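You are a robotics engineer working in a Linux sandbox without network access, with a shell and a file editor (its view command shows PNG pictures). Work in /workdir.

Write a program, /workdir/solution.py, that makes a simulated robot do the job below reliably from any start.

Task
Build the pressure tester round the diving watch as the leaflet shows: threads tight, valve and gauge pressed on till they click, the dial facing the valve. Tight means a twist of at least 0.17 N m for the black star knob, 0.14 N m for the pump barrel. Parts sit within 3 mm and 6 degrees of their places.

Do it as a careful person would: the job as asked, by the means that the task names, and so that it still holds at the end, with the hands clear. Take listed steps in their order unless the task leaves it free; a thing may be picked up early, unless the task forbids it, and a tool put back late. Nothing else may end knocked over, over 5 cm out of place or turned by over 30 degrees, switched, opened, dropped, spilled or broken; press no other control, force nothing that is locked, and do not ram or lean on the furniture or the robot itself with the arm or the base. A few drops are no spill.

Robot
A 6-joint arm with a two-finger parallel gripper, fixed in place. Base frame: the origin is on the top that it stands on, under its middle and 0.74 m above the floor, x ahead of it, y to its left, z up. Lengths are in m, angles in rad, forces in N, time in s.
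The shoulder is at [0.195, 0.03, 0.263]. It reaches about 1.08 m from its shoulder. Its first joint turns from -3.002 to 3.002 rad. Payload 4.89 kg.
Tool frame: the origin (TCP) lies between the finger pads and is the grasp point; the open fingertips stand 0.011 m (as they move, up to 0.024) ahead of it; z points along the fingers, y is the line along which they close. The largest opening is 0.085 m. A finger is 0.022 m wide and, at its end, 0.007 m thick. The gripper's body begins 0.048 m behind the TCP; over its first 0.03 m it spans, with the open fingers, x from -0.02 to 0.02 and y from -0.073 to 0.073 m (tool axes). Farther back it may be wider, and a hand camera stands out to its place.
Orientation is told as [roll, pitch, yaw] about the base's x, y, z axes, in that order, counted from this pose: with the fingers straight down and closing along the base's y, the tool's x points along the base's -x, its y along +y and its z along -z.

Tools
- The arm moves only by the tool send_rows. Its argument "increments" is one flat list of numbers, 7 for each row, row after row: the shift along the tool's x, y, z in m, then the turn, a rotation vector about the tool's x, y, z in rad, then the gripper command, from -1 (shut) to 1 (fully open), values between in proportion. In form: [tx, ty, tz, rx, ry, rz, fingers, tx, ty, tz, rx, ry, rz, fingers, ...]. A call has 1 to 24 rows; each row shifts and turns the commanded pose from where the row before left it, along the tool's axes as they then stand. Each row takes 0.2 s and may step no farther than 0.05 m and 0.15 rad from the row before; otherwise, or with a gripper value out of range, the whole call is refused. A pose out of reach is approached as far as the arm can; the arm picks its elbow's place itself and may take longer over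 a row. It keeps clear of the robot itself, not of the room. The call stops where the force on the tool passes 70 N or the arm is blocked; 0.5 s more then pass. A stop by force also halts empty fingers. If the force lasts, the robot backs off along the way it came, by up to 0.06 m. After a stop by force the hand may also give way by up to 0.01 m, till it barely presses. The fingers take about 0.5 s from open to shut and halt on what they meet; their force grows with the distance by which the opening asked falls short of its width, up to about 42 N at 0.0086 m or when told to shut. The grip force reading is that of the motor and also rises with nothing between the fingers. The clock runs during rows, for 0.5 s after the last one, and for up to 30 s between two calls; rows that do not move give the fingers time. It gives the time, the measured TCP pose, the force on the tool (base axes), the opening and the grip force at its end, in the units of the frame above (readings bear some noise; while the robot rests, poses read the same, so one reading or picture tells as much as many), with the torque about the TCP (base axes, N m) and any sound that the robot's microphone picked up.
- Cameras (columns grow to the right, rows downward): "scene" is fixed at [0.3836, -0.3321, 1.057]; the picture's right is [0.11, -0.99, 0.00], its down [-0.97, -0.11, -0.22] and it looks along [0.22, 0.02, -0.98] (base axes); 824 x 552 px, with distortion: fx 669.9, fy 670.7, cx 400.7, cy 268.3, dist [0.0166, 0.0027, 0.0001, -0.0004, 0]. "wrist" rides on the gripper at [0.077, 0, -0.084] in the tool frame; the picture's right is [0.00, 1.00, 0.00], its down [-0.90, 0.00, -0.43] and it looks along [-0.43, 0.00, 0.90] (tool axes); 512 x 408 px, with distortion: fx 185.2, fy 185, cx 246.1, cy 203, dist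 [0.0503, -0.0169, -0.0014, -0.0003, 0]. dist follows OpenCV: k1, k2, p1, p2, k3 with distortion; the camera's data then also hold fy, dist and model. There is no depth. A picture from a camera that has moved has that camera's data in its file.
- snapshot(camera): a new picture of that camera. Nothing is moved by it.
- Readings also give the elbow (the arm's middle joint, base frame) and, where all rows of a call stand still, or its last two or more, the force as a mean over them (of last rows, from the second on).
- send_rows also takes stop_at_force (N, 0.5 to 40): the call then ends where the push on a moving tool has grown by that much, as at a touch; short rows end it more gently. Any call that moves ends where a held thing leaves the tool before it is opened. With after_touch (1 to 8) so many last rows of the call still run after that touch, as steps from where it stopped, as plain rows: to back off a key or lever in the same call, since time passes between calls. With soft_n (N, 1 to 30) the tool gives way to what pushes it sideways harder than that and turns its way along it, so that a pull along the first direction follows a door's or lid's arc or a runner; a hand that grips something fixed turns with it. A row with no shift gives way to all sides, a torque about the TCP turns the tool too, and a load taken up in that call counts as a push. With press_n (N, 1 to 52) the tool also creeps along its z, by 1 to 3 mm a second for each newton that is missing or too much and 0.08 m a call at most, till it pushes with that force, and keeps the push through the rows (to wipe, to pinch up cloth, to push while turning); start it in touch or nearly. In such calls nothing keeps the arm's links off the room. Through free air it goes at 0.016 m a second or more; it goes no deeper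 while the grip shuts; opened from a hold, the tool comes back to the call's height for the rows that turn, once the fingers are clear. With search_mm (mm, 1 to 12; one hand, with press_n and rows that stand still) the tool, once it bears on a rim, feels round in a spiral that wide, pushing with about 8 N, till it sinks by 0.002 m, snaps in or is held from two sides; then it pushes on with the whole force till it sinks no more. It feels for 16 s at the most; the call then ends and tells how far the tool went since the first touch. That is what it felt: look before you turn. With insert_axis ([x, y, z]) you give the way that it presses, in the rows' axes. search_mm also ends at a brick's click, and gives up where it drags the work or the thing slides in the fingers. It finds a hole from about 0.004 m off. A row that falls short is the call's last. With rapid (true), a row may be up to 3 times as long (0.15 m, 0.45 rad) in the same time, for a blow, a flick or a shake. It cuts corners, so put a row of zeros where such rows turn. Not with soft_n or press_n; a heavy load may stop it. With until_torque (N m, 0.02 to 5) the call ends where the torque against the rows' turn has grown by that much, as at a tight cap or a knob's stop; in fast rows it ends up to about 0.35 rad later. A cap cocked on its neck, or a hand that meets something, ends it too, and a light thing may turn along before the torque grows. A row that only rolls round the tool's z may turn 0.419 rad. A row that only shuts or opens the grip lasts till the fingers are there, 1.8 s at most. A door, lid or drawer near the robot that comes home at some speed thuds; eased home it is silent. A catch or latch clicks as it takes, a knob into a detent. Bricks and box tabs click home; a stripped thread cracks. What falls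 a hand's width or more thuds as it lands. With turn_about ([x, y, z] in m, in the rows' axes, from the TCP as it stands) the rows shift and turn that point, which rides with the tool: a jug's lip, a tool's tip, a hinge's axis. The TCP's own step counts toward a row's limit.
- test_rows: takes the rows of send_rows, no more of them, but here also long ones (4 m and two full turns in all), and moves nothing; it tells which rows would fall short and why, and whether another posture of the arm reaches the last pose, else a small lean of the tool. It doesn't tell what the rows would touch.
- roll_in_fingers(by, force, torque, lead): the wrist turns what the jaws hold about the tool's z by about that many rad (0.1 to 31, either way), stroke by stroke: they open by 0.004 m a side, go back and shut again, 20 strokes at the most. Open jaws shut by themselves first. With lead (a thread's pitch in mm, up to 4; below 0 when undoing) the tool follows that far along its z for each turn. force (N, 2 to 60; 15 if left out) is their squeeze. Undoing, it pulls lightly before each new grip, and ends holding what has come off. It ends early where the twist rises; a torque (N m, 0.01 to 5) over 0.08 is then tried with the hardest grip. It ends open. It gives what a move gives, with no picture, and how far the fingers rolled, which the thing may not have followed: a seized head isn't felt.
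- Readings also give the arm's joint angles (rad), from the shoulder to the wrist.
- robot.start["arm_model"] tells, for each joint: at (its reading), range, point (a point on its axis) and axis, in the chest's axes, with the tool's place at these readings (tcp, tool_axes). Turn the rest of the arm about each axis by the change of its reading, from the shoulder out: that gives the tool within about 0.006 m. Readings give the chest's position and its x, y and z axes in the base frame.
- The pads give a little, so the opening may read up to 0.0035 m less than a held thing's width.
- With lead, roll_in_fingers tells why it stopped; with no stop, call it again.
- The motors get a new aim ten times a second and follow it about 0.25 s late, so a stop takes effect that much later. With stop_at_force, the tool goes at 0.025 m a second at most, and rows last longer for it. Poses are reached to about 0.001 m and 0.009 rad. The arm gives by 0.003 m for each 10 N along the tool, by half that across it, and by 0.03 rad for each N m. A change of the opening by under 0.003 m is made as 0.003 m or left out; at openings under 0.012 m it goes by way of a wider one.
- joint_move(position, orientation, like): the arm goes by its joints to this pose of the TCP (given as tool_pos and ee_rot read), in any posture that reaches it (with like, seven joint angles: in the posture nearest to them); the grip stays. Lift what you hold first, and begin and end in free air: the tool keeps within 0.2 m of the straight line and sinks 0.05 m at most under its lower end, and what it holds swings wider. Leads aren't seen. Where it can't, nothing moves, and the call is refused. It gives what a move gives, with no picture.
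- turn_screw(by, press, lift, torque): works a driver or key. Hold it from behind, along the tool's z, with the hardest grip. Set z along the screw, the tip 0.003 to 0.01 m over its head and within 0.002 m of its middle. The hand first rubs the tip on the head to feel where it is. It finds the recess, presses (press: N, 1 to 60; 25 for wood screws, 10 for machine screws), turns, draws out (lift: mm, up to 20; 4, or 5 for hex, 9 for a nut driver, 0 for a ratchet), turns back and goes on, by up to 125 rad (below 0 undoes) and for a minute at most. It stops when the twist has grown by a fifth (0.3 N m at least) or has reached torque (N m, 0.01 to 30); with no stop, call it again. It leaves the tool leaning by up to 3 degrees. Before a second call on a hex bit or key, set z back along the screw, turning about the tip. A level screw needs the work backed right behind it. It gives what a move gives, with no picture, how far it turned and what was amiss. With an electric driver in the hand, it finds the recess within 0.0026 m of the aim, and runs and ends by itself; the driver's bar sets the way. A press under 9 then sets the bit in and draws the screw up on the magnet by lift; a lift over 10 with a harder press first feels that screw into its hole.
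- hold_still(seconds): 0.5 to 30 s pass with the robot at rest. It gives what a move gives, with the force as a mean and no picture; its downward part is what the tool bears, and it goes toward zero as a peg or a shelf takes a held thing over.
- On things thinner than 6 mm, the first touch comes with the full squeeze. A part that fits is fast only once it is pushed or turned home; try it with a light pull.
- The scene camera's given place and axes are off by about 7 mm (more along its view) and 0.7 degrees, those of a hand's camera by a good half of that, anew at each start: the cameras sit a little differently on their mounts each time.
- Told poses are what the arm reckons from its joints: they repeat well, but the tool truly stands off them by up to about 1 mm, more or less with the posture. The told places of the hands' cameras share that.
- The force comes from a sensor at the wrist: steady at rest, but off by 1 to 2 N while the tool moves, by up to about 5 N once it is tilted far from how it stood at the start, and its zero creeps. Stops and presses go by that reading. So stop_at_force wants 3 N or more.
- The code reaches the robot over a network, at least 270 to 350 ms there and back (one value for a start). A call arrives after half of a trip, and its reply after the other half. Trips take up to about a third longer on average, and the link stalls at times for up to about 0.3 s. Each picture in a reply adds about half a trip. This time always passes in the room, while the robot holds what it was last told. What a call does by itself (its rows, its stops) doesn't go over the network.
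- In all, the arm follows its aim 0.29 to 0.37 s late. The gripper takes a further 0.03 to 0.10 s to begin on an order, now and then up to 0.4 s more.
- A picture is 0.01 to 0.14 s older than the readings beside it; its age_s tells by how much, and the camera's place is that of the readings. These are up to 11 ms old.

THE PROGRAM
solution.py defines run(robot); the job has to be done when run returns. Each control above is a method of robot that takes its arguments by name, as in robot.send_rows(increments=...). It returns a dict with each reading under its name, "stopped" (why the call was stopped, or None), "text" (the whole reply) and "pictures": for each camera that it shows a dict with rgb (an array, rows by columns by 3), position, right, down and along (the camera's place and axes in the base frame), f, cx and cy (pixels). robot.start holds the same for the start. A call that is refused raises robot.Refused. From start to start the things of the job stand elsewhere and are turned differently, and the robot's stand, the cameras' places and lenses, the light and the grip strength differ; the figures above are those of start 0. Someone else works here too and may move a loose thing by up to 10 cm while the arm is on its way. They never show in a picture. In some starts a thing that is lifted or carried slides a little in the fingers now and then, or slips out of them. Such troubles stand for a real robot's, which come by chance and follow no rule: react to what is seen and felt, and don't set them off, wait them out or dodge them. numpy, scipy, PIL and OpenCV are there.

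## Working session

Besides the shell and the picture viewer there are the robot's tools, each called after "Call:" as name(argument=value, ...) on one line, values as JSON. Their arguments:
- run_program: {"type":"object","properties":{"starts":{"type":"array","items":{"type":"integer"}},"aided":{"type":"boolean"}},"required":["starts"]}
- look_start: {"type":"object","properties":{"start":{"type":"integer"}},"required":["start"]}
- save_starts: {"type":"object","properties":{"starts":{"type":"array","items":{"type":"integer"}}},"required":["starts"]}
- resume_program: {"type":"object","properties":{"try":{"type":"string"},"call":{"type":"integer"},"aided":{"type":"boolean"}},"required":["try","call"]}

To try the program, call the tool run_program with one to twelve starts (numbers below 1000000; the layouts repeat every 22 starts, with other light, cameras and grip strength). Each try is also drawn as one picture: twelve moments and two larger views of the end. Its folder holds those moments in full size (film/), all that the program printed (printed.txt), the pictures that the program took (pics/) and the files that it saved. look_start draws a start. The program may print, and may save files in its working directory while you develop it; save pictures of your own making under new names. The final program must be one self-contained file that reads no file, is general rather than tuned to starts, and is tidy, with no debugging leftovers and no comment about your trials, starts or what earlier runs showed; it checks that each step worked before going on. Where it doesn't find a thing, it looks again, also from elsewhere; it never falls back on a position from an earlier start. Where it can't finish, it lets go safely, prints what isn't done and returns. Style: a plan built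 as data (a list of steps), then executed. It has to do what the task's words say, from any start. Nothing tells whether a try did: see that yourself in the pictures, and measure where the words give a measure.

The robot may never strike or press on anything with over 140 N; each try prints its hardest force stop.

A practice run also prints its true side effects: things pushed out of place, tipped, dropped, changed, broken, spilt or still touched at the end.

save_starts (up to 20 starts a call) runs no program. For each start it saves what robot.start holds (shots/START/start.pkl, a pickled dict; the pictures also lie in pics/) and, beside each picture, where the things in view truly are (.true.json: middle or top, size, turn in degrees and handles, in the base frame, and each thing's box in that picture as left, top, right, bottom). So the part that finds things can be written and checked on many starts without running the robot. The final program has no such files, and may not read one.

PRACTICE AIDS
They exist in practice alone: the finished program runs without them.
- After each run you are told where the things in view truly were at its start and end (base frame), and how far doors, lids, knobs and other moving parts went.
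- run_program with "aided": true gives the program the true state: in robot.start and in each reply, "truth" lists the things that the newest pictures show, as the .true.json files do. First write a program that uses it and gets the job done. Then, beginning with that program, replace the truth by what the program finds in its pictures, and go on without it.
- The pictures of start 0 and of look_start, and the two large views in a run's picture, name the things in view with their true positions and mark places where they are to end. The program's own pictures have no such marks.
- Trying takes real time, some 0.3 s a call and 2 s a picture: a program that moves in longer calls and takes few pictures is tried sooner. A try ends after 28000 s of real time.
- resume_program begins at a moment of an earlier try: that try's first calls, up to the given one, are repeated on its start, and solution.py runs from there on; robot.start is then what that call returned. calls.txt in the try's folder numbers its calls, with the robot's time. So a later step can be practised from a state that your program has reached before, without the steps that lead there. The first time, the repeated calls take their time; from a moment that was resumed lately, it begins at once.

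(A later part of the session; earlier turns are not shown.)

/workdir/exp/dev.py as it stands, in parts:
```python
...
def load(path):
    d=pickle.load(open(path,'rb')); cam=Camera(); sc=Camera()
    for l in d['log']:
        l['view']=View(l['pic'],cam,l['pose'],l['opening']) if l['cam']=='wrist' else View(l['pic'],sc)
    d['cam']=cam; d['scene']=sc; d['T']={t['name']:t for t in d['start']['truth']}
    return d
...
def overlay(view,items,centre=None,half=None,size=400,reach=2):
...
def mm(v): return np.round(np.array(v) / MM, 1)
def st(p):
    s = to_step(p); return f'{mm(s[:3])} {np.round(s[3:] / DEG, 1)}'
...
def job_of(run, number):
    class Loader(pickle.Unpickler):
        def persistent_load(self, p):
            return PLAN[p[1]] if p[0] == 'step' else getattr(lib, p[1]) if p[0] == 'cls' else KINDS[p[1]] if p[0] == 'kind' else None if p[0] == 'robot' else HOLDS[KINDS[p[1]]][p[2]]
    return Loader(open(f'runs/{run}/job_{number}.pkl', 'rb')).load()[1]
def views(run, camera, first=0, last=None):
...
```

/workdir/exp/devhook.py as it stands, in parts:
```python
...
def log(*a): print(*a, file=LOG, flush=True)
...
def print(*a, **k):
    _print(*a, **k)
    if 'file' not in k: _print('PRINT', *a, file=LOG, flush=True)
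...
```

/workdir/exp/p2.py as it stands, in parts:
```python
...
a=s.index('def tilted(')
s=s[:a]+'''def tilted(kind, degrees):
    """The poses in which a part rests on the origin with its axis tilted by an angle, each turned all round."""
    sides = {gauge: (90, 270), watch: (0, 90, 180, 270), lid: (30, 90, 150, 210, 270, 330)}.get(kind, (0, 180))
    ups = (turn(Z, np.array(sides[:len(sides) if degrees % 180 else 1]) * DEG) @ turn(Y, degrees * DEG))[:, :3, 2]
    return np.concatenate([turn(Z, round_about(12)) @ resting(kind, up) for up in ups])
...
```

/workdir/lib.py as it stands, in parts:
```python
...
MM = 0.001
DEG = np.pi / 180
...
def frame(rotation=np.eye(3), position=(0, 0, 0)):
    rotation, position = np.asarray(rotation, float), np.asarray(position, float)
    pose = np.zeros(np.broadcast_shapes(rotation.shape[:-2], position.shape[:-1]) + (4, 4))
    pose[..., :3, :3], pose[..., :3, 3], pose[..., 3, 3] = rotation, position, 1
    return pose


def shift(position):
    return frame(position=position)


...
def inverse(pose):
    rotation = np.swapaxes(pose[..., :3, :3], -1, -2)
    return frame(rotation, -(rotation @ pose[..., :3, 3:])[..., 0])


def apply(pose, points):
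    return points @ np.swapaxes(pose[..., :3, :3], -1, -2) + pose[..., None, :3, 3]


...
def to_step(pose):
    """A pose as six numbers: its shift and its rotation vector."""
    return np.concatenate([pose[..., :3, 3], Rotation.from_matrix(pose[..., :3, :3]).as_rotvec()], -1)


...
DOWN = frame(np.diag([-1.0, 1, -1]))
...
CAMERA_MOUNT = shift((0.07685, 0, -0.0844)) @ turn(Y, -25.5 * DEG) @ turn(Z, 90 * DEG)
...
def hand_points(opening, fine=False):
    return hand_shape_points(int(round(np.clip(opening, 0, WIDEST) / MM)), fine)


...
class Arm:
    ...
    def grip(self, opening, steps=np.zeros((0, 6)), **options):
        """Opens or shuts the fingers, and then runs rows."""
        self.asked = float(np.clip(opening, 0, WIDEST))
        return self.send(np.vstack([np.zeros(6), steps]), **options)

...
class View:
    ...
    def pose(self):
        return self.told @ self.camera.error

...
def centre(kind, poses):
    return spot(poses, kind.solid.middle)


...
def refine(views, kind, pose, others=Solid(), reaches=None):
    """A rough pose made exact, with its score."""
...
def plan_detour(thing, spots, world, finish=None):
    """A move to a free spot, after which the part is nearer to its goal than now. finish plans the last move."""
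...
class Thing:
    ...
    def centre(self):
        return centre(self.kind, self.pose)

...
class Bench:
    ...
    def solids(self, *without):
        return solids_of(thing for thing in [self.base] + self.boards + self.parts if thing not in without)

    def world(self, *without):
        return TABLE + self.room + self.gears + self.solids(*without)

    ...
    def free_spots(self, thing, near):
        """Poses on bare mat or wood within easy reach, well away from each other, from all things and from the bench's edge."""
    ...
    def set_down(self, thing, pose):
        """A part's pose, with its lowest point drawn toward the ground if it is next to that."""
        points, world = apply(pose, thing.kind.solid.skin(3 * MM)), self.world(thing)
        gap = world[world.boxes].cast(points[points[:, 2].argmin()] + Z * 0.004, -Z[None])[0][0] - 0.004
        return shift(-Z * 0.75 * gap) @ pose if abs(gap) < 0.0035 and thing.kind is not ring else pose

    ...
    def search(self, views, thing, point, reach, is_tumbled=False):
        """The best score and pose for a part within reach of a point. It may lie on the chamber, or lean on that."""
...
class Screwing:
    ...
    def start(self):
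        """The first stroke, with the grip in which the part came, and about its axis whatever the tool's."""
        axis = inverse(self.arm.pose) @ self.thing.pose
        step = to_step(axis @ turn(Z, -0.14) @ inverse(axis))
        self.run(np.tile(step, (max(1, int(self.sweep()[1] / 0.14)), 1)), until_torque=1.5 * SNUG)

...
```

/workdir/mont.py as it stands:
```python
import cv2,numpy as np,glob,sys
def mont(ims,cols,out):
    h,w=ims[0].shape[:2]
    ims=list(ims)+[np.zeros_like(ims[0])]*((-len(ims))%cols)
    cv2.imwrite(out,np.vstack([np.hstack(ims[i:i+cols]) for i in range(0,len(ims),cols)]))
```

```bash
cd /workdir && grep -A3 "^reached" runs/024_start73/log.txt | cut -c1-140;  grep -h -A1 "^reached" runs/024_start95/log.txt runs/024_start117/log.txt | cut -c1-140; cat > exp/t77.py <<'EOF'
from dev import *
run='024_start73'
job=job_of(run,99); b=job.bench
L=open(f'runs/{run}/log.txt').read().split('===== 1 ')[1]
idx=[int(p.split('> reach_for')[0].strip().splitlines()[-1].split()[2]) for p in L.split('TAKE')[1:]]
ims=[]
for i in idx+[idx[-1]+2]:
    v=views(run,b.camera,i,i+1)[0]
    ims.append(overlay(v,[],np.array([0.637,-0.199,0.007]),0.04,300))
cv2.imwrite('v/a.png',np.hstack(ims))
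EOF
rm -f v/a.png; python3 exp/t77.py
```

```text
reached 0.57 [ 0.2  1.2 -0.1] [ 0.1 -0.  -0.2]
61 send 1  t155 [ 636.8 -192.9   35.3] F [1.4 1.9 5.7] T [-0.03, 0.01, 0.02] o 18.5 0.0  
62 send 1  t157 [ 636.7 -192.8   35.4] F [0.4 0.1 0.5] T [-0.01, 0.04, 0.01] o 34.3 0.0  
63 send 10  t160 [ 636.2 -179.5  172.7] F [ 0.9 -0.7 -0.7] T [0.09, 0.12, -0.02] o 34.3 0.1  
--
reached 0.75 [ 0.4 -0.3  0.7] [-0.2  0.2  0. ]
85 send 1  t209 [ 645.  -193.    33.8] F [0.  0.4 3.9] T [0.12, 0.07, -0.05] o 18.9 0.7  
86 send 1  t210 [ 645.1 -192.8   32.8] F [1.2 0.2 0.9] T [0.01, 0.08, -0.03] o 44.1 0.0  
87 send 4  t212 [ 663.6 -177.7   77.1] F [ 0.9 -0.4  0.1] T [0.07, 0.09, -0.04] o 44.1 0.1  
--
reached 0.65 [-0.4 -0.3  1.2] [ 0.2 -0.3 -0. ]
  SHIFTED red bleed valve 6 tilt 87 -> 85 z 0.007
108 send 1  t260 [ 637.6 -193.4   35.1] F [ 0.2 -0.8  6.5] T [0.07, 0.06, -0.01] o 17.8 0.2  
109 send 1  t262 [ 637.6 -193.4   35.2] F [ 0.8 -0.6  0.6] T [0.1, 0.12, -0.01] o 33.9 0.1  
reached 0.5 [-0.1  0.3 -0.8] [0.1 0.3 0.3]
96 send 1  t244 [ 638.  -194.6   29.9] F [ 0.8 -0.7  2.5] T [-0.18, -0.07, 0.02] o 27.3 49.1  
--
reached 0.54 [-0.5 -0.  -0.7] [-0.2  0.1 -0. ]
60 send 1  t151 [ 638.9 -193.2   28.8] F [-0.2  0.1  0.3] T [0.0, 0.01, 0.0] o 27.5 30.5  
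```

View /workdir/v/a.png

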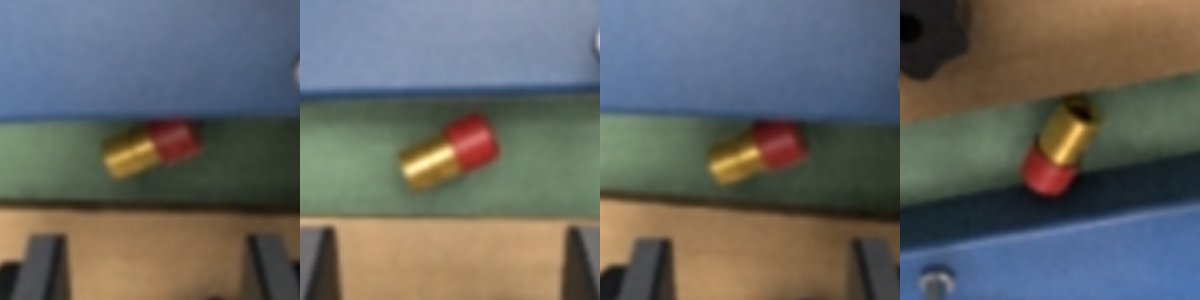

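```bash
cd /workdir && cat > exp/t78.py <<'EOF'
from dev import *
for run in ('024_start73','024_start117'):
    job=job_of(run,1); b=job.bench; th=next(t for t in b.parts if t.kind is valve)
    L=open(f'runs/{run}/log.txt').read().split('===== 1 ')[1].split('> reach_for')[0]
    idx=[int(l.split()[2]) for l in L.splitlines() if ' snap ' in l]
    V=views(run,b.camera,idx[0],idx[-1]+1)
    q,p=b.search(V[:3],th,th.centre,0.03); print(run,q,mm(centre(valve,p)),mm(centre(valve,b.set_down(th,p))), 'offset',mm(job.arm.offset), st(b.camera.error))
    th.pose=b.set_down(th,p)
    q,p=refine(V,valve,th.pose,b.solids(th),(2,2)); print(q,mm(centre(valve,p)),mm(centre(valve,b.set_down(th,p))))
    m=plan_detour(th,b.free_spots(th,th.centre),b.world(th)); g=th.pose@m.on_part; print(st(g), mm(m.grip.pose[:3,3]), m.grip.lean/DEG, 'lowest',mm(apply(g,hand_points(m.grip.width,True))[:,2].min()))
    print('pregrasp',st(V[-1].tool@shift(Z*0.05)))
EOF
python3 exp/t78.py; grep -B8 -m1 "^reached" runs/024_start73/log.txt | cut -c1-140
```

```text
024_start73 0.622951277817428 [ 635.2 -200.4    7.2] [ 635.2 -200.4    6.7] offset [ 0.8 -3.1 -4.4] [ -1.2  -2.  -15.8] [-0.2 -0.3  0. ]
0.6324030094510324 [ 635.2 -200.3    7.2] [ 635.2 -200.3    6.6]
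[ 637.6 -196.3   28.3] [  63.3 -165.8    8. ] [22.  -2.5 13.5] -14.999999999999998 lowest 1.7
pregrasp [ 639.3 -193.9   27.8] [  63.5 -165.8    8.2]
024_start117 0.6656479478724491 [ 633.6 -200.2    7.5] [ 633.6 -200.2    6.7] offset [-0.7 -0.2  0.2] [2.6 2.6 8.5] [-0.2  0.2 -0. ]
0.6705805878862086 [ 633.7 -200.     7.7] [ 633.7 -200.     6.7]
[ 637.9 -194.2   28.2] [  65.1 -166.1    7.5] [22.8  0.1 12.2] -14.999999999999998 lowest 1.8
pregrasp [ 638.2 -194.    27.9] [  65.  -166.     7.4]
54 send 1  t142 [ 656.  -236.4  131.7] F [-0.6  0.9 -0.6] T [-0.07, -0.08, 0.03] o 34.3 0.1  
55 send 16  t147 [ 637.4 -188.9   82.4] F [ 0.6 -0.1  1.1] T [0.0, 0.08, 0.0] o 34.3 0.1  
56 snap 26
> reach_for
57 send 4  t149 [ 636.6 -192.2   52.7] F [1.1 0.  0.4] T [0.01, 0.15, -0.01] o 34.3 0.0  
58 send 2  t150 [ 636.6 -192.1   52.7] F [ 1.2 -0.5  0.2] T [0.08, 0.17, -0.01] o 34.3 0.0  
59 send 3 {'stop_at_force': 5} t152 [ 637.4 -193.4   34.9] F [ 0.7 -0.1  0.7] T [0.02, 0.08, 0.0] o 34.3 0.1  
60 send 3 {'stop_at_force': 3} t154 [ 635.8 -193.1   32.6] F [ 0.7 -0.8  0.4] T [0.12, 0.11, 0.0] o 34.3 0.1  
reached 0.57 [ 0.2  1.2 -0.1] [ 0.1 -0.  -0.2]
```

```bash
cd /workdir && cat > exp/t79.py <<'EOF'
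from dev import *
import re
rows=[]
for s in range(40):
    r=pickle.load(open(f'shots/{s}/start.pkl','rb')); p=r['pictures']['wrist']
    tool=frame(Rotation.from_euler("xyz", r["ee_rot"]).as_matrix(), r["tool_pos"]) @ DOWN
    told=frame(Rotation.from_matrix(np.stack([p["right"], p["down"], p["along"]], 1)).as_matrix(), p["position"])
    rows.append(to_step(inverse(tool)@told@inverse(CAMERA_MOUNT))/([MM]*3+[DEG]*3))
rows=np.array(rows); print(rows.mean(0),rows.std(0),np.abs(rows).max(0))
for run in sorted(os.path.basename(r) for r in glob.glob('runs/02[034]*')):
    try:
        a=job_of(run,1); z=job_of(run,99)
    except Exception as e: print(run,e); continue
    print(run,'offset',mm(a.arm.offset),mm(z.arm.offset),'mount',st(a.bench.camera.error),st(z.bench.camera.error))
EOF
python3 exp/t79.py
```

```text
[-0.12  -0.131 -0.148 -0.001  0.01  -0.002] [0.617 0.605 0.214 0.057 0.04  0.07 ] [1.075 1.166 0.778 0.113 0.097 0.149]
020_start10 offset [ 0.8 -0.2  0.2] [ 0.9 -0.3  0.3] mount [-4.1 -2.5 -1.1] [-0.3  0.3  0.1] [-4.3 -2.7 -0.9] [-0.3  0.4 -0.3]
020_start12 offset [-0.1  0.7  0.2] [-0.1  0.3  0.2] mount [ 3.3 -2.9 -2.2] [-0.4  0.1  0.1] [ 2.4 -3.8 -2.2] [-0.5  0.4 -0.1]
020_start15 offset [0.8 0.1 0.1] [0.7 0.2 0.2] mount [ 5.2  1.2 -3.1] [ 0.  -0.  -0.3] [ 7.   0.4 -2.4] [-0.1 -0.7  0.6]
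020_start16 offset [ 0.8 -0.9  0.3] [ 0.6 -0.8  0.2] mount [-2.9 -1.7 -4.1] [-0.1  0.2  0.1] [-3.  -1.9 -4.7] [-0.2  0.4 -0.2]
020_start18 offset [0.4 0.8 0.2] [0.4 0.8 0.3] mount [-3.9 -2.1  5.2] [-0.3 -0.2 -0.2] [-4.3 -2.1  5.3] [-0.2 -0.2 -0.1]
020_start19 offset [ 0.3 -0.8  0.3] [ 0.4 -1.   0.3] mount [-0.1 -1.9 -1.1] [-0.2  0.1 -0.1] [ 0.2 -1.6 -1.9] [-0.2  0.1  0. ]
020_start2 offset [ 0.7 -0.4  0.2] [ 0.8 -0.5  0.3] mount [ 3.4 -0.9 -6.2] [-0.1 -0.3 -0.4] [ 2.3 -0.4 -6.6] [-0.1  0.1 -0.5]
020_start20 offset [0.1 0.9 0.2] [0.1 0.8 0.1] mount [ 0.1  2.3 -0.2] [-0.4 -0.1 -0.6] [ 0.5  2.8 -0.7] [-0.2 -0.3 -0.2]
020_start21 offset [ 0.2 -0.7  0. ] [-0.  -0.7  0.1] mount [ 0.8 -1.8  2.2] [-0.2  0.4  0.1] [ 0.6 -3.2  2.7] [-0.5  0.6  0. ]
020_start3 offset [ 0.4 -0.4  0.1] [ 0.6 -0.5  0.2] mount [ 1.1 -4.4  5.3] [-0.2  0.5  0.1] [ 1.4 -4.8  5.7] [-0.3  0.5 -0.1]
023_start44 offset [0.5 0.6 0.1] [0.7 0.6 0.1] mount [-0.2 -2.6  5. ] [-0.3  0.1 -0. ] [-0.1 -2.6  4.7] [-0.3  0.1 -0. ]
023_start45 offset [-0.4  0.8  0.3] [-0.1  0.7  0.4] mount [-1.9  1.9 -1.8] [0.  0.1 0.4] [-1.7  1.1 -2.1] [-0.1 -0.1  0.5]
023_start48 offset [ 1.1 -0.3  0.1] [ 0.9 -0.3  0.1] mount [ 0.1 -2.3 -0.6] [ 0.1  0.1 -0.1] [ 0.3 -2.7 -1.2] [-0.   0.  -0.1]
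023_start49 offset [-0.2  0.6 -0. ] [-0.1  0.9  0.4] mount [4.6 0.7 0.3] [-0.1  0.1 -0.2] [4.8 0.5 0.2] [-0.  -0.   0.1]
023_start50 offset [-0.3  0.7  0.2] [-0.1  0.6  0.3] mount [0.2 2.8 1. ] [-0.6  0.1 -0.1] [0.  2.1 1.6] [-0.9  0.1 -0.3]
023_start51 offset [-0.3 -1.2  0.2] [-0.2 -1.   0.3] mount [2.8 0.9 1.2] [-0.2  0.3 -0.1] [2.8 1.  0.7] [-0.2  0.3 -0.1]
023_start52 offset [ 0.8 -0.3  0.2] [ 0.6 -0.1  0.1] mount [ 0.6 -0.7  0.3] [-0.3 -0.2  0. ] [ 0.3 -2.  -0. ] [-0.6 -0.1 -0.3]
023_start53 offset [-0.9  0.3  0.1] [-0.7  0.5  0.2] mount [-0.2 -2.1  2.7] [-0.2  0.1  0.3] [-0.8 -2.7  3. ] [-0.3  0.4 -0.4]
023_start55 offset [-0.2 -0.5  0.1] [-0.1 -0.9  0.2] mount [ 2.8 -0.9  1.2] [-0.   0.3  0.4] [ 3.  -1.3  1.2] [-0.   0.2  0.4]
023_start57 offset [0.9 0.3 0.1] [0.9 0.3 0.3] mount [-0.8  2.8  1.3] [ 0.3  0.4 -0.1] [0.2 2.9 0.9] [0.4 0.  0.5]
024_start117 offset [-0.7 -0.2  0.2] [-0.8 -0.2  0.2] mount [2.6 2.6 8.5] [-0.2  0.2 -0. ] [2.6 2.6 8.5] [-0.2  0.2 -0. ]
024_start73 offset [ 0.8 -3.1 -4.4] [-0.8 -1.8 -4.1] mount [ -1.2  -2.  -15.8] [-0.2 -0.3  0. ] [ -1.3  -2.8 -15.3] [-0.4 -0.2  0. ]
024_start79 offset [0.1 0.9 0.3] [-0.1  1.   0.1] mount [-2.8 -1.8 -4.5] [-0.4  0.1 -0.1] [-2.8 -1.8 -4.5] [-0.4  0.1 -0.1]
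024_start95 offset [ 0.  -0.9  0.2] [-0.2 -1.   0. ] mount [-1.6  5.  -1.6] [-0.3 -0.3 -0.3] [-1.3  4.9 -1.7] [-0.4 -0.4 -0.3]
```

```bash
cd /workdir && ls && wc -l src/*.py && cat src/00_head.py src/20_robot.py
```

```text
build.py
exp
lg
lib.py
lq
mont.py
pics
runs
shots
solution.py
src
src_v1
src_v2
src_v3
src_v4
src_v5
start0
v
   118 src/00_head.py
   206 src/10_solid.py
   140 src/20_robot.py
   218 src/25_arm.py
    97 src/30_parts.py
   249 src/40_view.py
   145 src/45_search.py
   226 src/50_grips.py
   374 src/55_bench.py
   212 src/60_handling.py
   124 src/65_screwing.py
   337 src/70_job.py
  2446 total
"""Builds the pressure tester round the diving watch, in the leaflet's order.

Every thing is modelled as a union of tubes and boxes. The same models serve to find the things in
the pictures, to choose grips and to keep the hand clear. Lengths are in m, but the tables of shapes
are in mm. Poses are 4 x 4 matrices in the robot's base frame.
"""
import heapq
import itertools
from collections import Counter
from dataclasses import dataclass, field, replace
from functools import cached_property, lru_cache

import cv2
import numpy as np
from scipy import ndimage
from scipy.linalg import block_diag
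from scipy.spatial.transform import Rotation

MM = 0.001
DEG = np.pi / 180
X, Y, Z = np.eye(3)


class Trouble(Exception):
    """Something did not go as planned; the step may be tried again."""


class Lost(Trouble):
    """The held part has left the fingers."""


class Astray(Trouble):
    """A part is not on its seat."""


class Moved(Trouble):
    """The tester is not where it was."""


class NoWay(Trouble):
    """The arm cannot get to a pose."""


# ---------------------------------------------------------------- poses

def frame(rotation=np.eye(3), position=(0, 0, 0)):
    rotation, position = np.asarray(rotation, float), np.asarray(position, float)
    pose = np.zeros(np.broadcast_shapes(rotation.shape[:-2], position.shape[:-1]) + (4, 4))
    pose[..., :3, :3], pose[..., :3, 3], pose[..., 3, 3] = rotation, position, 1
    return pose


def shift(position):
    return frame(position=position)


def turn(axis, angle):
    vector = np.asarray(angle, float)[..., None] * np.asarray(axis, float)
    return frame(Rotation.from_rotvec(vector.reshape(-1, 3)).as_matrix().reshape(vector.shape + (3,)))


def inverse(pose):
    rotation = np.swapaxes(pose[..., :3, :3], -1, -2)
    return frame(rotation, -(rotation @ pose[..., :3, 3:])[..., 0])


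def apply(pose, points):
    return points @ np.swapaxes(pose[..., :3, :3], -1, -2) + pose[..., None, :3, 3]


def spot(pose, point):
    return pose[..., :3, :3] @ np.asarray(point, float) + pose[..., :3, 3]


def to_step(pose):
    """A pose as six numbers: its shift and its rotation vector."""
    return np.concatenate([pose[..., :3, 3], Rotation.from_matrix(pose[..., :3, :3]).as_rotvec()], -1)


def from_step(step):
    return frame(Rotation.from_rotvec(step[..., 3:]).as_matrix(), step[..., :3])


def norm(vectors):
    return np.linalg.norm(vectors, axis=-1)


def unit(vectors):
    return vectors / np.maximum(norm(vectors), 1e-12)[..., None]


def angle_between(a, b):
    return np.arccos(np.clip((unit(a) * unit(b)).sum(-1), -1, 1))


def swing(a, b):
    """The least turn that takes direction a to direction b."""
    axis = np.cross(a, b)
    return turn(unit(axis) if norm(axis) > 1e-9 else X, angle_between(a, b))


def heading(pose):
    return np.arctan2(pose[1, 0], pose[0, 0])


def wrap(angle, period=2 * np.pi):
    return (angle + period / 2) % period - period / 2


def round_about(count):
    return np.arange(count) * 2 * np.pi / count


def along(start, end, count):
    """Poses on the straight way from start to end, both included."""
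    share = np.linspace(0, 1, count)[:, None]
    turned = Rotation.from_rotvec(share * to_step(inverse(start) @ end)[3:]).as_matrix()
    return frame(start[:3, :3] @ turned, start[:3, 3] + share * (end[:3, 3] - start[:3, 3]))
# ---------------------------------------------------------------- the robot's shape

WIDEST = 0.085
SHOULDER = np.array([0.06, 0, 0.263])
UPPER_ARM, FOREARM, SIDESTEP, WRIST, HAND = 0.425, 0.392, 0.134, 0.1, 0.242
JOINT_LOW = np.array([-2.967, -1.658, 0.035, -1.152, 0.25, -3.054])
JOINT_HIGH = np.array([2.967, 1.955, 2.862, 4.765, 2.89, 3.054])
DOWN = frame(np.diag([-1.0, 1, -1]))
ROBOT_PLATE = block(BLACK, (-130, 150), (-210, 130), (58, 102))
ROBOT_BODY = ROBOT_PLATE + tube(BLACK, 30, 0, 1500, x=-89, y=-171)
ROBOT_COLUMN = tube(BLACK, 84, 60, 310, x=60)
CAMERA_MOUNT = shift((0.07685, 0, -0.0844)) @ turn(Y, -25.5 * DEG) @ turn(Z, 90 * DEG)
CAMERA_HOUSING = (bar(BLACK, (88.5, 0, -114), (77, 0, -90), Y, 38, 28)
                  + bar(BLACK, (36, 0, -126), (74, 0, -108), Y, 20, 14))


def fingertip(opening):
    """How far the fingertips stand ahead of the TCP."""
    return min(np.sqrt(0.05715 ** 2 - (opening / 2 - 0.0049) ** 2) - 0.0320, 0.0246)


@lru_cache(None)
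def gripper_shape(opening_mm):
    half, tip = opening_mm / 2, fingertip(opening_mm * MM) / MM
    knee = (0, np.interp(opening_mm, (0, 60, 85), (57, 66, 67.5)), np.interp(opening_mm, (0, 60, 85), (-64, -82, -89)))
    ankle = (0, half + 26, tip - 50)
    finger = union([block(BLACK, (-11, 11), (half, half + 7), (tip - 37.5, tip)),
                    block(BLACK, (-8, 8), (half + 7, half + 14), (tip - 42, tip - 6)),
                    block(BLACK, (-13.5, 13.5), (half + 1, half + 34), (tip - 56, tip - 41)),
                    bar(BLACK, (0, 12.7, -80), (0, half + 7.5, tip - 43), X, 38, 14),
                    bar(BLACK, ankle, knee, X, 27, 17),
                    bar(BLACK, (0, 30, -84), np.add(knee, (0, 7, 0)), X, 25, 20)])
    return union([copies(finger, (0, np.pi)), block(BLACK, (-15, 15), (-44, 44), (-106, -68)),
                  block(BLACK, (-15, 15), (-28, 28), (-68, -49)), tube(BLACK, 38.5, -200, -106),
                  block(BLACK, (-56, -31), (-17, 17), (-123, -86))])


def gripper(opening):
    return gripper_shape(int(round(np.clip(opening, 0, WIDEST) / MM)))


@lru_cache(None)
def hand_shape_points(opening_mm, fine):
    solid = gripper_shape(opening_mm) + CAMERA_HOUSING
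    points = np.concatenate([solid[[0, 1, 6, 7]].skin(3 * MM), solid.skin(6 * MM)]) if fine else solid.skin(24 * MM)
    return points[np.unique(np.round(points / (2 * MM)), axis=0, return_index=True)[1]]


def hand_points(opening, fine=False):
    return hand_shape_points(int(round(np.clip(opening, 0, WIDEST) / MM)), fine)


def links(joints):
    """The tool's poses, and the arm's corners from the shoulder to the wrist, for rows of joint angles."""
    pan, lift, bend, pitch, yaw, roll = np.atleast_2d(joints).T[..., None]
    out = np.cos(pan) * X + np.sin(pan) * Y
    side = np.cross(Z, out)
    elbow = SHOULDER + UPPER_ARM * (np.sin(lift) * out + np.cos(lift) * Z)
    first = elbow + FOREARM * (np.sin(lift + bend) * out + np.cos(lift + bend) * Z)
    droop = lift + bend - pitch
    ahead = np.cos(droop) * out - np.sin(droop) * Z
    second = first + SIDESTEP * side
    third = second + WRIST * ahead
    z = np.cos(yaw) * side - np.sin(yaw) * np.cross(ahead, side)
    x = -ahead * np.cos(roll) - np.cross(z, ahead) * np.sin(roll)
    corners = (SHOULDER + 0.135 * side, elbow + 0.135 * side, elbow + 0.019 * side, first + 0.019 * side, first, second, third)
    return frame(np.stack([x, np.cross(z, x), z], -1), third + HAND * z), corners


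def joints_for(poses):
    """Joint angles for tool poses, in the posture that the arm starts in; NaN where there are none."""
    poses = poses.reshape(-1, 4, 4)
    x, z = poses[:, :3, 0], poses[:, :3, 2]
    wrist = poses[:, :3, 3] - HAND * z - SHOULDER
    with np.errstate(invalid="ignore"):
        pan = np.arctan2(wrist[:, 1], wrist[:, 0]) - np.arcsin(SIDESTEP / np.hypot(wrist[:, 0], wrist[:, 1]))
        out = np.cos(pan)[:, None] * X + np.sin(pan)[:, None] * Y
        yaw = np.arccos((z * np.cross(Z, out)).sum(1))
        droop = np.arctan2(-(z * out).sum(1), -z[:, 2])
        ahead = np.cos(droop)[:, None] * out - np.sin(droop)[:, None] * Z
        far, high = (wrist * out).sum(1) - WRIST * np.cos(droop), wrist[:, 2] + WRIST * np.sin(droop)
        bend = np.arccos((far ** 2 + high ** 2 - UPPER_ARM ** 2 - FOREARM ** 2) / (2 * UPPER_ARM * FOREARM))
        lift = np.arctan2(far, high) - np.arctan2(FOREARM * np.sin(bend), UPPER_ARM + FOREARM * np.cos(bend))
        pitch = wrap(lift + bend - droop - 1.8) + 1.8
        roll = np.arctan2(-(np.cross(z, ahead) * x).sum(1), -(ahead * x).sum(1))
    return np.stack([pan, lift, bend, pitch, yaw, roll], 1)


ARM_LINKS = ((0, 1, 8, 0.080), (2, 3, 12, 0.070), (4, 5, 4, 0.066), (5, 6, 3, 0.057))
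HAND_BALLS = np.array([(0, s * 68, z, 24) for s in (1, -1) for z in (-89, -65, -42)]
                      + [(0, s * 47, z, 15) for s in (1, -1) for z in (-20, 5)]
                      + [(83, 0, -102, 24), (-43, 0, -104, 26)] + [(0, 0, z, 45) for z in (-85, -130, -180, -230)]) * MM


def arm_balls(corners):
    """Balls that cover the arm's links: their middles and their radii."""
    middles = [corners[a] + (corners[b] - corners[a]) * share for a, b, count, _ in ARM_LINKS
               for share in np.linspace(0, 1, count)]
    return np.stack(middles, 1), np.concatenate([[radius] * count for _, _, count, radius in ARM_LINKS])


def arm_shape(joints):
    """A rough solid round the arm and the hand."""
    poses, corners = links(joints)
    middles, radii = arm_balls(corners)
    balls = zip(np.vstack([middles[0], apply(poses[0], HAND_BALLS[:, :3])]), np.append(radii, HAND_BALLS[:, 3]) / MM)
    return union(tube(BLACK, radius, -0.8 * radius, 0.8 * radius).at(shift(middle)) for middle, radius in balls)


def off_line(points, start, end):
    line, offset = (end - start)[:, None], points - start[:, None]
    return norm(offset - np.clip((offset * line).sum(-1) / (line * line).sum(-1), 0, 1)[..., None] * line)


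def arm_room(joints, world, cap=0.03):
    """The least gap that the arm keeps from the robot itself and from the world; -1 beyond its joints' ranges."""
    room = np.full(len(joints), -1.0)
    slack = np.minimum(joints - JOINT_LOW, JOINT_HIGH - joints)
    valid = np.all(slack > 0.03, 1) & (joints[:, 2] > 0.2)
    if valid.any():
        poses, corners = links(joints[valid])
        arm, arm_radii = arm_balls(corners)
        balls = np.concatenate([arm, apply(poses, HAND_BALLS[:, :3])], 1)
        radii = np.concatenate([arm_radii, HAND_BALLS[:, 3]])
        outer, hand = slice(20, None), slice(len(arm_radii), None)
        gaps = [ROBOT_BODY.distance(balls, 0.12) - radii,
                ROBOT_COLUMN.distance(balls[:, 10:], 0.12) - radii[10:],
                off_line(balls[:, outer], corners[0], corners[1]) - 0.074 - radii[outer],
                off_line(balls[:, hand], corners[2], corners[3]) - 0.052 - radii[hand],
                world.distance(arm[:, 7:], 0.12) - arm_radii[7:] - 0.005]
        room[valid] = np.minimum(np.concatenate(gaps, 1).min(1), cap)
    return room


def room_for(points, poses, world, cap):
    """The least gap between points that ride on the tool and the world, for each of the tool's poses."""
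    poses = poses.reshape(-1, 4, 4)
    batch = max(1, 150000 // len(points))
    gaps = [world.distance(apply(poses[i:i + batch], points), cap).min(1) for i in range(0, len(poses), batch)]
    return np.concatenate(gaps) if gaps else np.zeros(0)
```

```bash
cd /workdir && cat src/25_arm.py
```

```text
# ---------------------------------------------------------------- moving the arm

GIVE = np.array([0.00015, 0.00015, 0.0003])
FAST, CARRY, SLOW = 0.045, 0.016, 0.008
ABOVE_ALL, ROOMY = 0.105, 0.025
NEUTRAL_JOINTS = np.array([[pan, lift, bend, lift + bend, np.pi / 2, 0] for pan in np.arange(-1.7, 1.7, 0.45)
                           for lift, bend in ((0.15, 1.7), (0.45, 1.35))])


class Arm:
    """Sends motions and keeps the latest readings."""

    def __init__(self, robot):
        self.robot = robot
        self.asked = WIDEST
        self.rest_force = np.zeros(3)
        self.offset = np.zeros(3)
        self.clicks = 0
        self.carry()
        self.note(robot.start)

    def carry(self, solid=Solid(), in_hand=np.eye(4)):
        """Notes what rides in the fingers."""
        self.held = solid.at(in_hand)
        self.carried = apply(in_hand, solid.skin(8 * MM)) if len(solid) else np.zeros((0, 3))

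    def points(self, fine=False):
        return np.concatenate([hand_points(self.opening, fine), self.carried])

    def note(self, reply):
        self.reply = reply
        self.pose = frame(Rotation.from_euler("xyz", reply["ee_rot"]).as_matrix(), reply["tool_pos"] + self.offset) @ DOWN
        self.joints = np.delete(reply["joint angles"], 2)
        self.opening = reply["opening"]
        self.grip_force = reply["gripper_force"]
        self.force = np.array(reply.get("mean force", reply["wrist_force"]))
        self.twist = -self.pose[:3, 2] @ reply["torque"]
        self.clicks += any(sound in str(reply.get("heard")) for sound in ("click", "snap"))
        return reply

    def agree_with(self, tool):
        """Draws the readings toward the tool's place as the hand's camera tells it."""
        change = 0.3 * np.clip(tool[:3, 3] - self.pose[:3, 3], -MM, MM)
        self.offset, self.pose = self.offset + change, shift(change) @ self.pose

    @property
    def load(self):
        """The force on the tool, less what it read when last in free air."""
        return self.force - self.rest_force

    @property
    def aim(self):
        """The commanded pose, which lies beyond the measured one by what the arm gives under load."""
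        if norm(self.load) < 3:
            return self.pose
        return self.pose @ shift(-GIVE * (self.pose[:3, :3].T @ self.load))

    def tare(self):
        self.rest_force = self.force

    def rows(self, steps):
        fingers = np.full((len(steps), 1), np.clip(2 * self.asked / WIDEST - 1, -1, 1))
        return np.hstack([steps, fingers]).ravel().tolist()

    def send(self, steps, **options):
        """Runs rows, and says whether a force or twist stopped them."""
        for first in range(0, len(steps), 24):
            try:
                reply = self.note(self.robot.send_rows(increments=self.rows(steps[first:first + 24]), **options))
            except self.robot.Refused as refusal:
                raise Trouble(f"a move was refused: {refusal}")
            if len(self.held) and ("left the tool" in str(reply["stopped"]) or self.grip_force < 1 or self.opening < 0.002):
                raise Lost("the part slipped out of the fingers")
            if "blocked" in str(reply["stopped"]):
                raise Trouble("the arm was blocked")
            if reply["stopped"]:
                return True
            if any(key.startswith("out of reach") for key in reply):
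                raise Trouble("a pose was out of reach")
        return False

    def wait(self, rows=1, **options):
        return self.send(np.zeros((rows, 6)), **options)

    def grip(self, opening, steps=np.zeros((0, 6)), **options):
        """Opens or shuts the fingers, and then runs rows."""
        self.asked = float(np.clip(opening, 0, WIDEST))
        return self.send(np.vstack([np.zeros(6), steps]), **options)

    def withdraw(self, way, points, world, enough, least=0.02):
        """Goes along a way till points that ride on the tool have enough room, but no farther than the arm has room."""
        poses = shift(np.outer(np.arange(0, 0.17, 0.01), way)) @ self.pose
        room = arm_room(joints_for(poses), world)
        poses = poses[np.logical_and.accumulate(room >= min(0.005, room[0] - 0.002))]
        poses = poses[min(round(least / 0.01), len(poses) - 1):]
        self.line(poses[np.argmax(room_for(points, poses, world, enough))], 0.015)

    def open_wide(self, world):
        """Opens the empty fingers fully, first rising as far as that needs."""
        if self.asked < WIDEST and not len(self.held):
            self.withdraw(Z, hand_points(WIDEST), world, 0.015, 0)
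            self.grip(WIDEST)

    def steps_to(self, goal, pace):
        start = self.aim
        size = max(norm(goal[:3, 3] - start[:3, 3]) / pace, norm(to_step(inverse(start) @ goal)[3:]) / min(0.14, 8 * pace))
        poses = along(start, goal, int(size) + 2)
        return to_step(inverse(poses[:-1]) @ poses[1:])

    def line(self, goal, pace=SLOW, **options):
        return self.send(self.steps_to(goal, pace), **options)

    def push(self, force):
        """Pushes straight down with about that force, allowing for the way in which the arm gives."""
        return self.line(self.pose @ shift(GIVE * (self.pose[:3, :3].T @ (-Z * force))), 0.002)

    def settle(self, goal, within=0.4 * MM):
        """Takes out what is left between the measured pose and the goal."""
        for _ in range(3):
            error = to_step(inverse(self.pose) @ goal)
            if norm(error[:3]) < within and norm(error[3:]) < 10 * within:
                return
            self.send(np.vstack([self.steps_to(goal, SLOW), np.zeros(6)]))

    def accepts(self, poses):
        """Whether the robot itself finds this way within reach."""
        poses = np.concatenate([self.pose[None], poses])
        poses = poses[np.unique(np.linspace(0, len(poses) - 1, 25).round().astype(int))]
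        try:
            reply = self.robot.test_rows(increments=self.rows(to_step(inverse(poses[:-1]) @ poses[1:])))
        except self.robot.Refused:
            return False
        return "would fall short" not in reply

    def follow(self, poses, pace):
        """Runs through closely spaced poses, easing in and out."""
        poses = np.concatenate([self.aim[None], poses])
        steps = to_step(inverse(poses[:-1]) @ poses[1:])
        length = np.concatenate([[0], np.cumsum(np.maximum(norm(steps[:, :3]) / pace, norm(steps[:, 3:]) / (0.05 + 1.9 * pace)) + 1e-6)])
        strides = np.ones(int(length[-1]) + 3)
        strides[[0, -2, -1]] = 0.5, 0.6, 0.2
        marks = np.interp(np.cumsum(strides) / strides.sum() * length[-1], length, np.arange(len(poses)))
        index = np.minimum(marks.astype(int), len(steps) - 1)
        stops = np.concatenate([poses[:1], poses[index] @ from_step(steps[index] * (marks - index)[:, None])])
        if self.send(to_step(inverse(stops[:-1]) @ stops[1:])):
            raise Trouble("the arm met something on its way")


def joint_way(start, end):
    return np.linspace(start, end, int(np.abs((end - start) * (1.6, 1.6, 1.2, 0.8, 0.8, 0.35)).max() / 0.04) + 2)


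def find_way(start, goal, points, world, barred, narrows):
    """A clear way for the arm and for points that ride on the tool, or None.

    Between its ends it keeps above all parts. For the length of the narrows it may stay as tight as its ends are.
    """
    ends = np.stack([start, goal])
    poses = links(ends)[0]
    lifts = [shift(Z * height) @ poses for height in (0.04, 0.09, 0.15, 0.22)]
    backs = [poses @ shift(-Z * depth) for depth in (0.05, 0.12)]
    neutral = np.concatenate([NEUTRAL_JOINTS + np.eye(6)[5] * roll for roll in ends[:, 5]])
    nodes = np.concatenate([joints_for(np.concatenate(lifts + backs)), neutral])
    nodes = np.concatenate([ends, nodes[arm_room(nodes, world) > 0.008]])
    spare = 0.008
    end_room, end_arm_room = room_for(points, poses, world, ROOMY), arm_room(ends, world, spare)
    end_height = apply(poses, points)[..., 2].min(1)

    def is_clear(a, b):
        way = joint_way(nodes[a], nodes[b])
        tool = links(way)[0]
        off_end = np.maximum(norm(tool[:, None, :3, 3] - poses[:, :3, 3]) - narrows, 0)
        aside = norm(tool[:, None, :2, 3] - poses[:, :2, 3])
        if np.any(apply(tool, points)[..., 2].min(1) < np.minimum(ABOVE_ALL, (end_height + aside).min(1) - 0.04)):
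            return False
        if np.any(arm_room(way, world) < np.minimum(spare, (end_arm_room - 0.004 + 0.05 * off_end).min(1))):
            return False
        need = np.minimum(ROOMY, (end_room - 0.002 + 0.1 * off_end).min(1))
        return np.all(room_for(points, tool, world, 2 * ROOMY) >= need)

    cost = norm((nodes[:, None] - nodes) * (1.5, 1.5, 1, 0.5, 0.5, 0.3)) + 0.15
    queue, done = [(0, 0, (0,))], set()
    while queue:
        _, spent, route = heapq.heappop(queue)
        node = route[-1]
        if node in done or route[-2:] in barred or (len(route) > 1 and not is_clear(*route[-2:])):
            continue
        if node == 1:
            return route, np.concatenate([joint_way(nodes[a], nodes[b])[1:] for a, b in zip(route, route[1:])])
        done.add(node)
        for other in set(range(len(nodes))) - done:
            total = spent + cost[node, other]
            heapq.heappush(queue, (total + (other != 1) * cost[other, 1], total, route + (other,)))
    return None


def within_reach(pose, world):
    """The pose, if the arm has room to bring the tool there."""
    if arm_room(joints_for(pose), world)[0] < 0:
        raise NoWay("no room for the arm")
    return pose


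def travel(arm, goal, world):
    """Takes the tool through free air to a pose."""
    ends, barred = joints_for(np.stack([arm.pose, within_reach(goal, world)])), set()
    for _ in range(0 if np.isnan(ends).any() else 4):
        way = find_way(*ends, arm.points(), world, barred, 0) or find_way(*ends, arm.points(), world, barred, 0.12)
        if way is None:
            break
        route, joints = way
        poses = links(joints)[0]
        if arm_room(joints, Solid()).min() > 0.02 or arm.accepts(poses):
            arm.follow(poses, CARRY if len(arm.held) else FAST)
            arm.tare()
            return
        barred.add(route[-2:] if len(barred) % 2 == 0 else route[:2])
    raise NoWay("no clear way for the arm")
```

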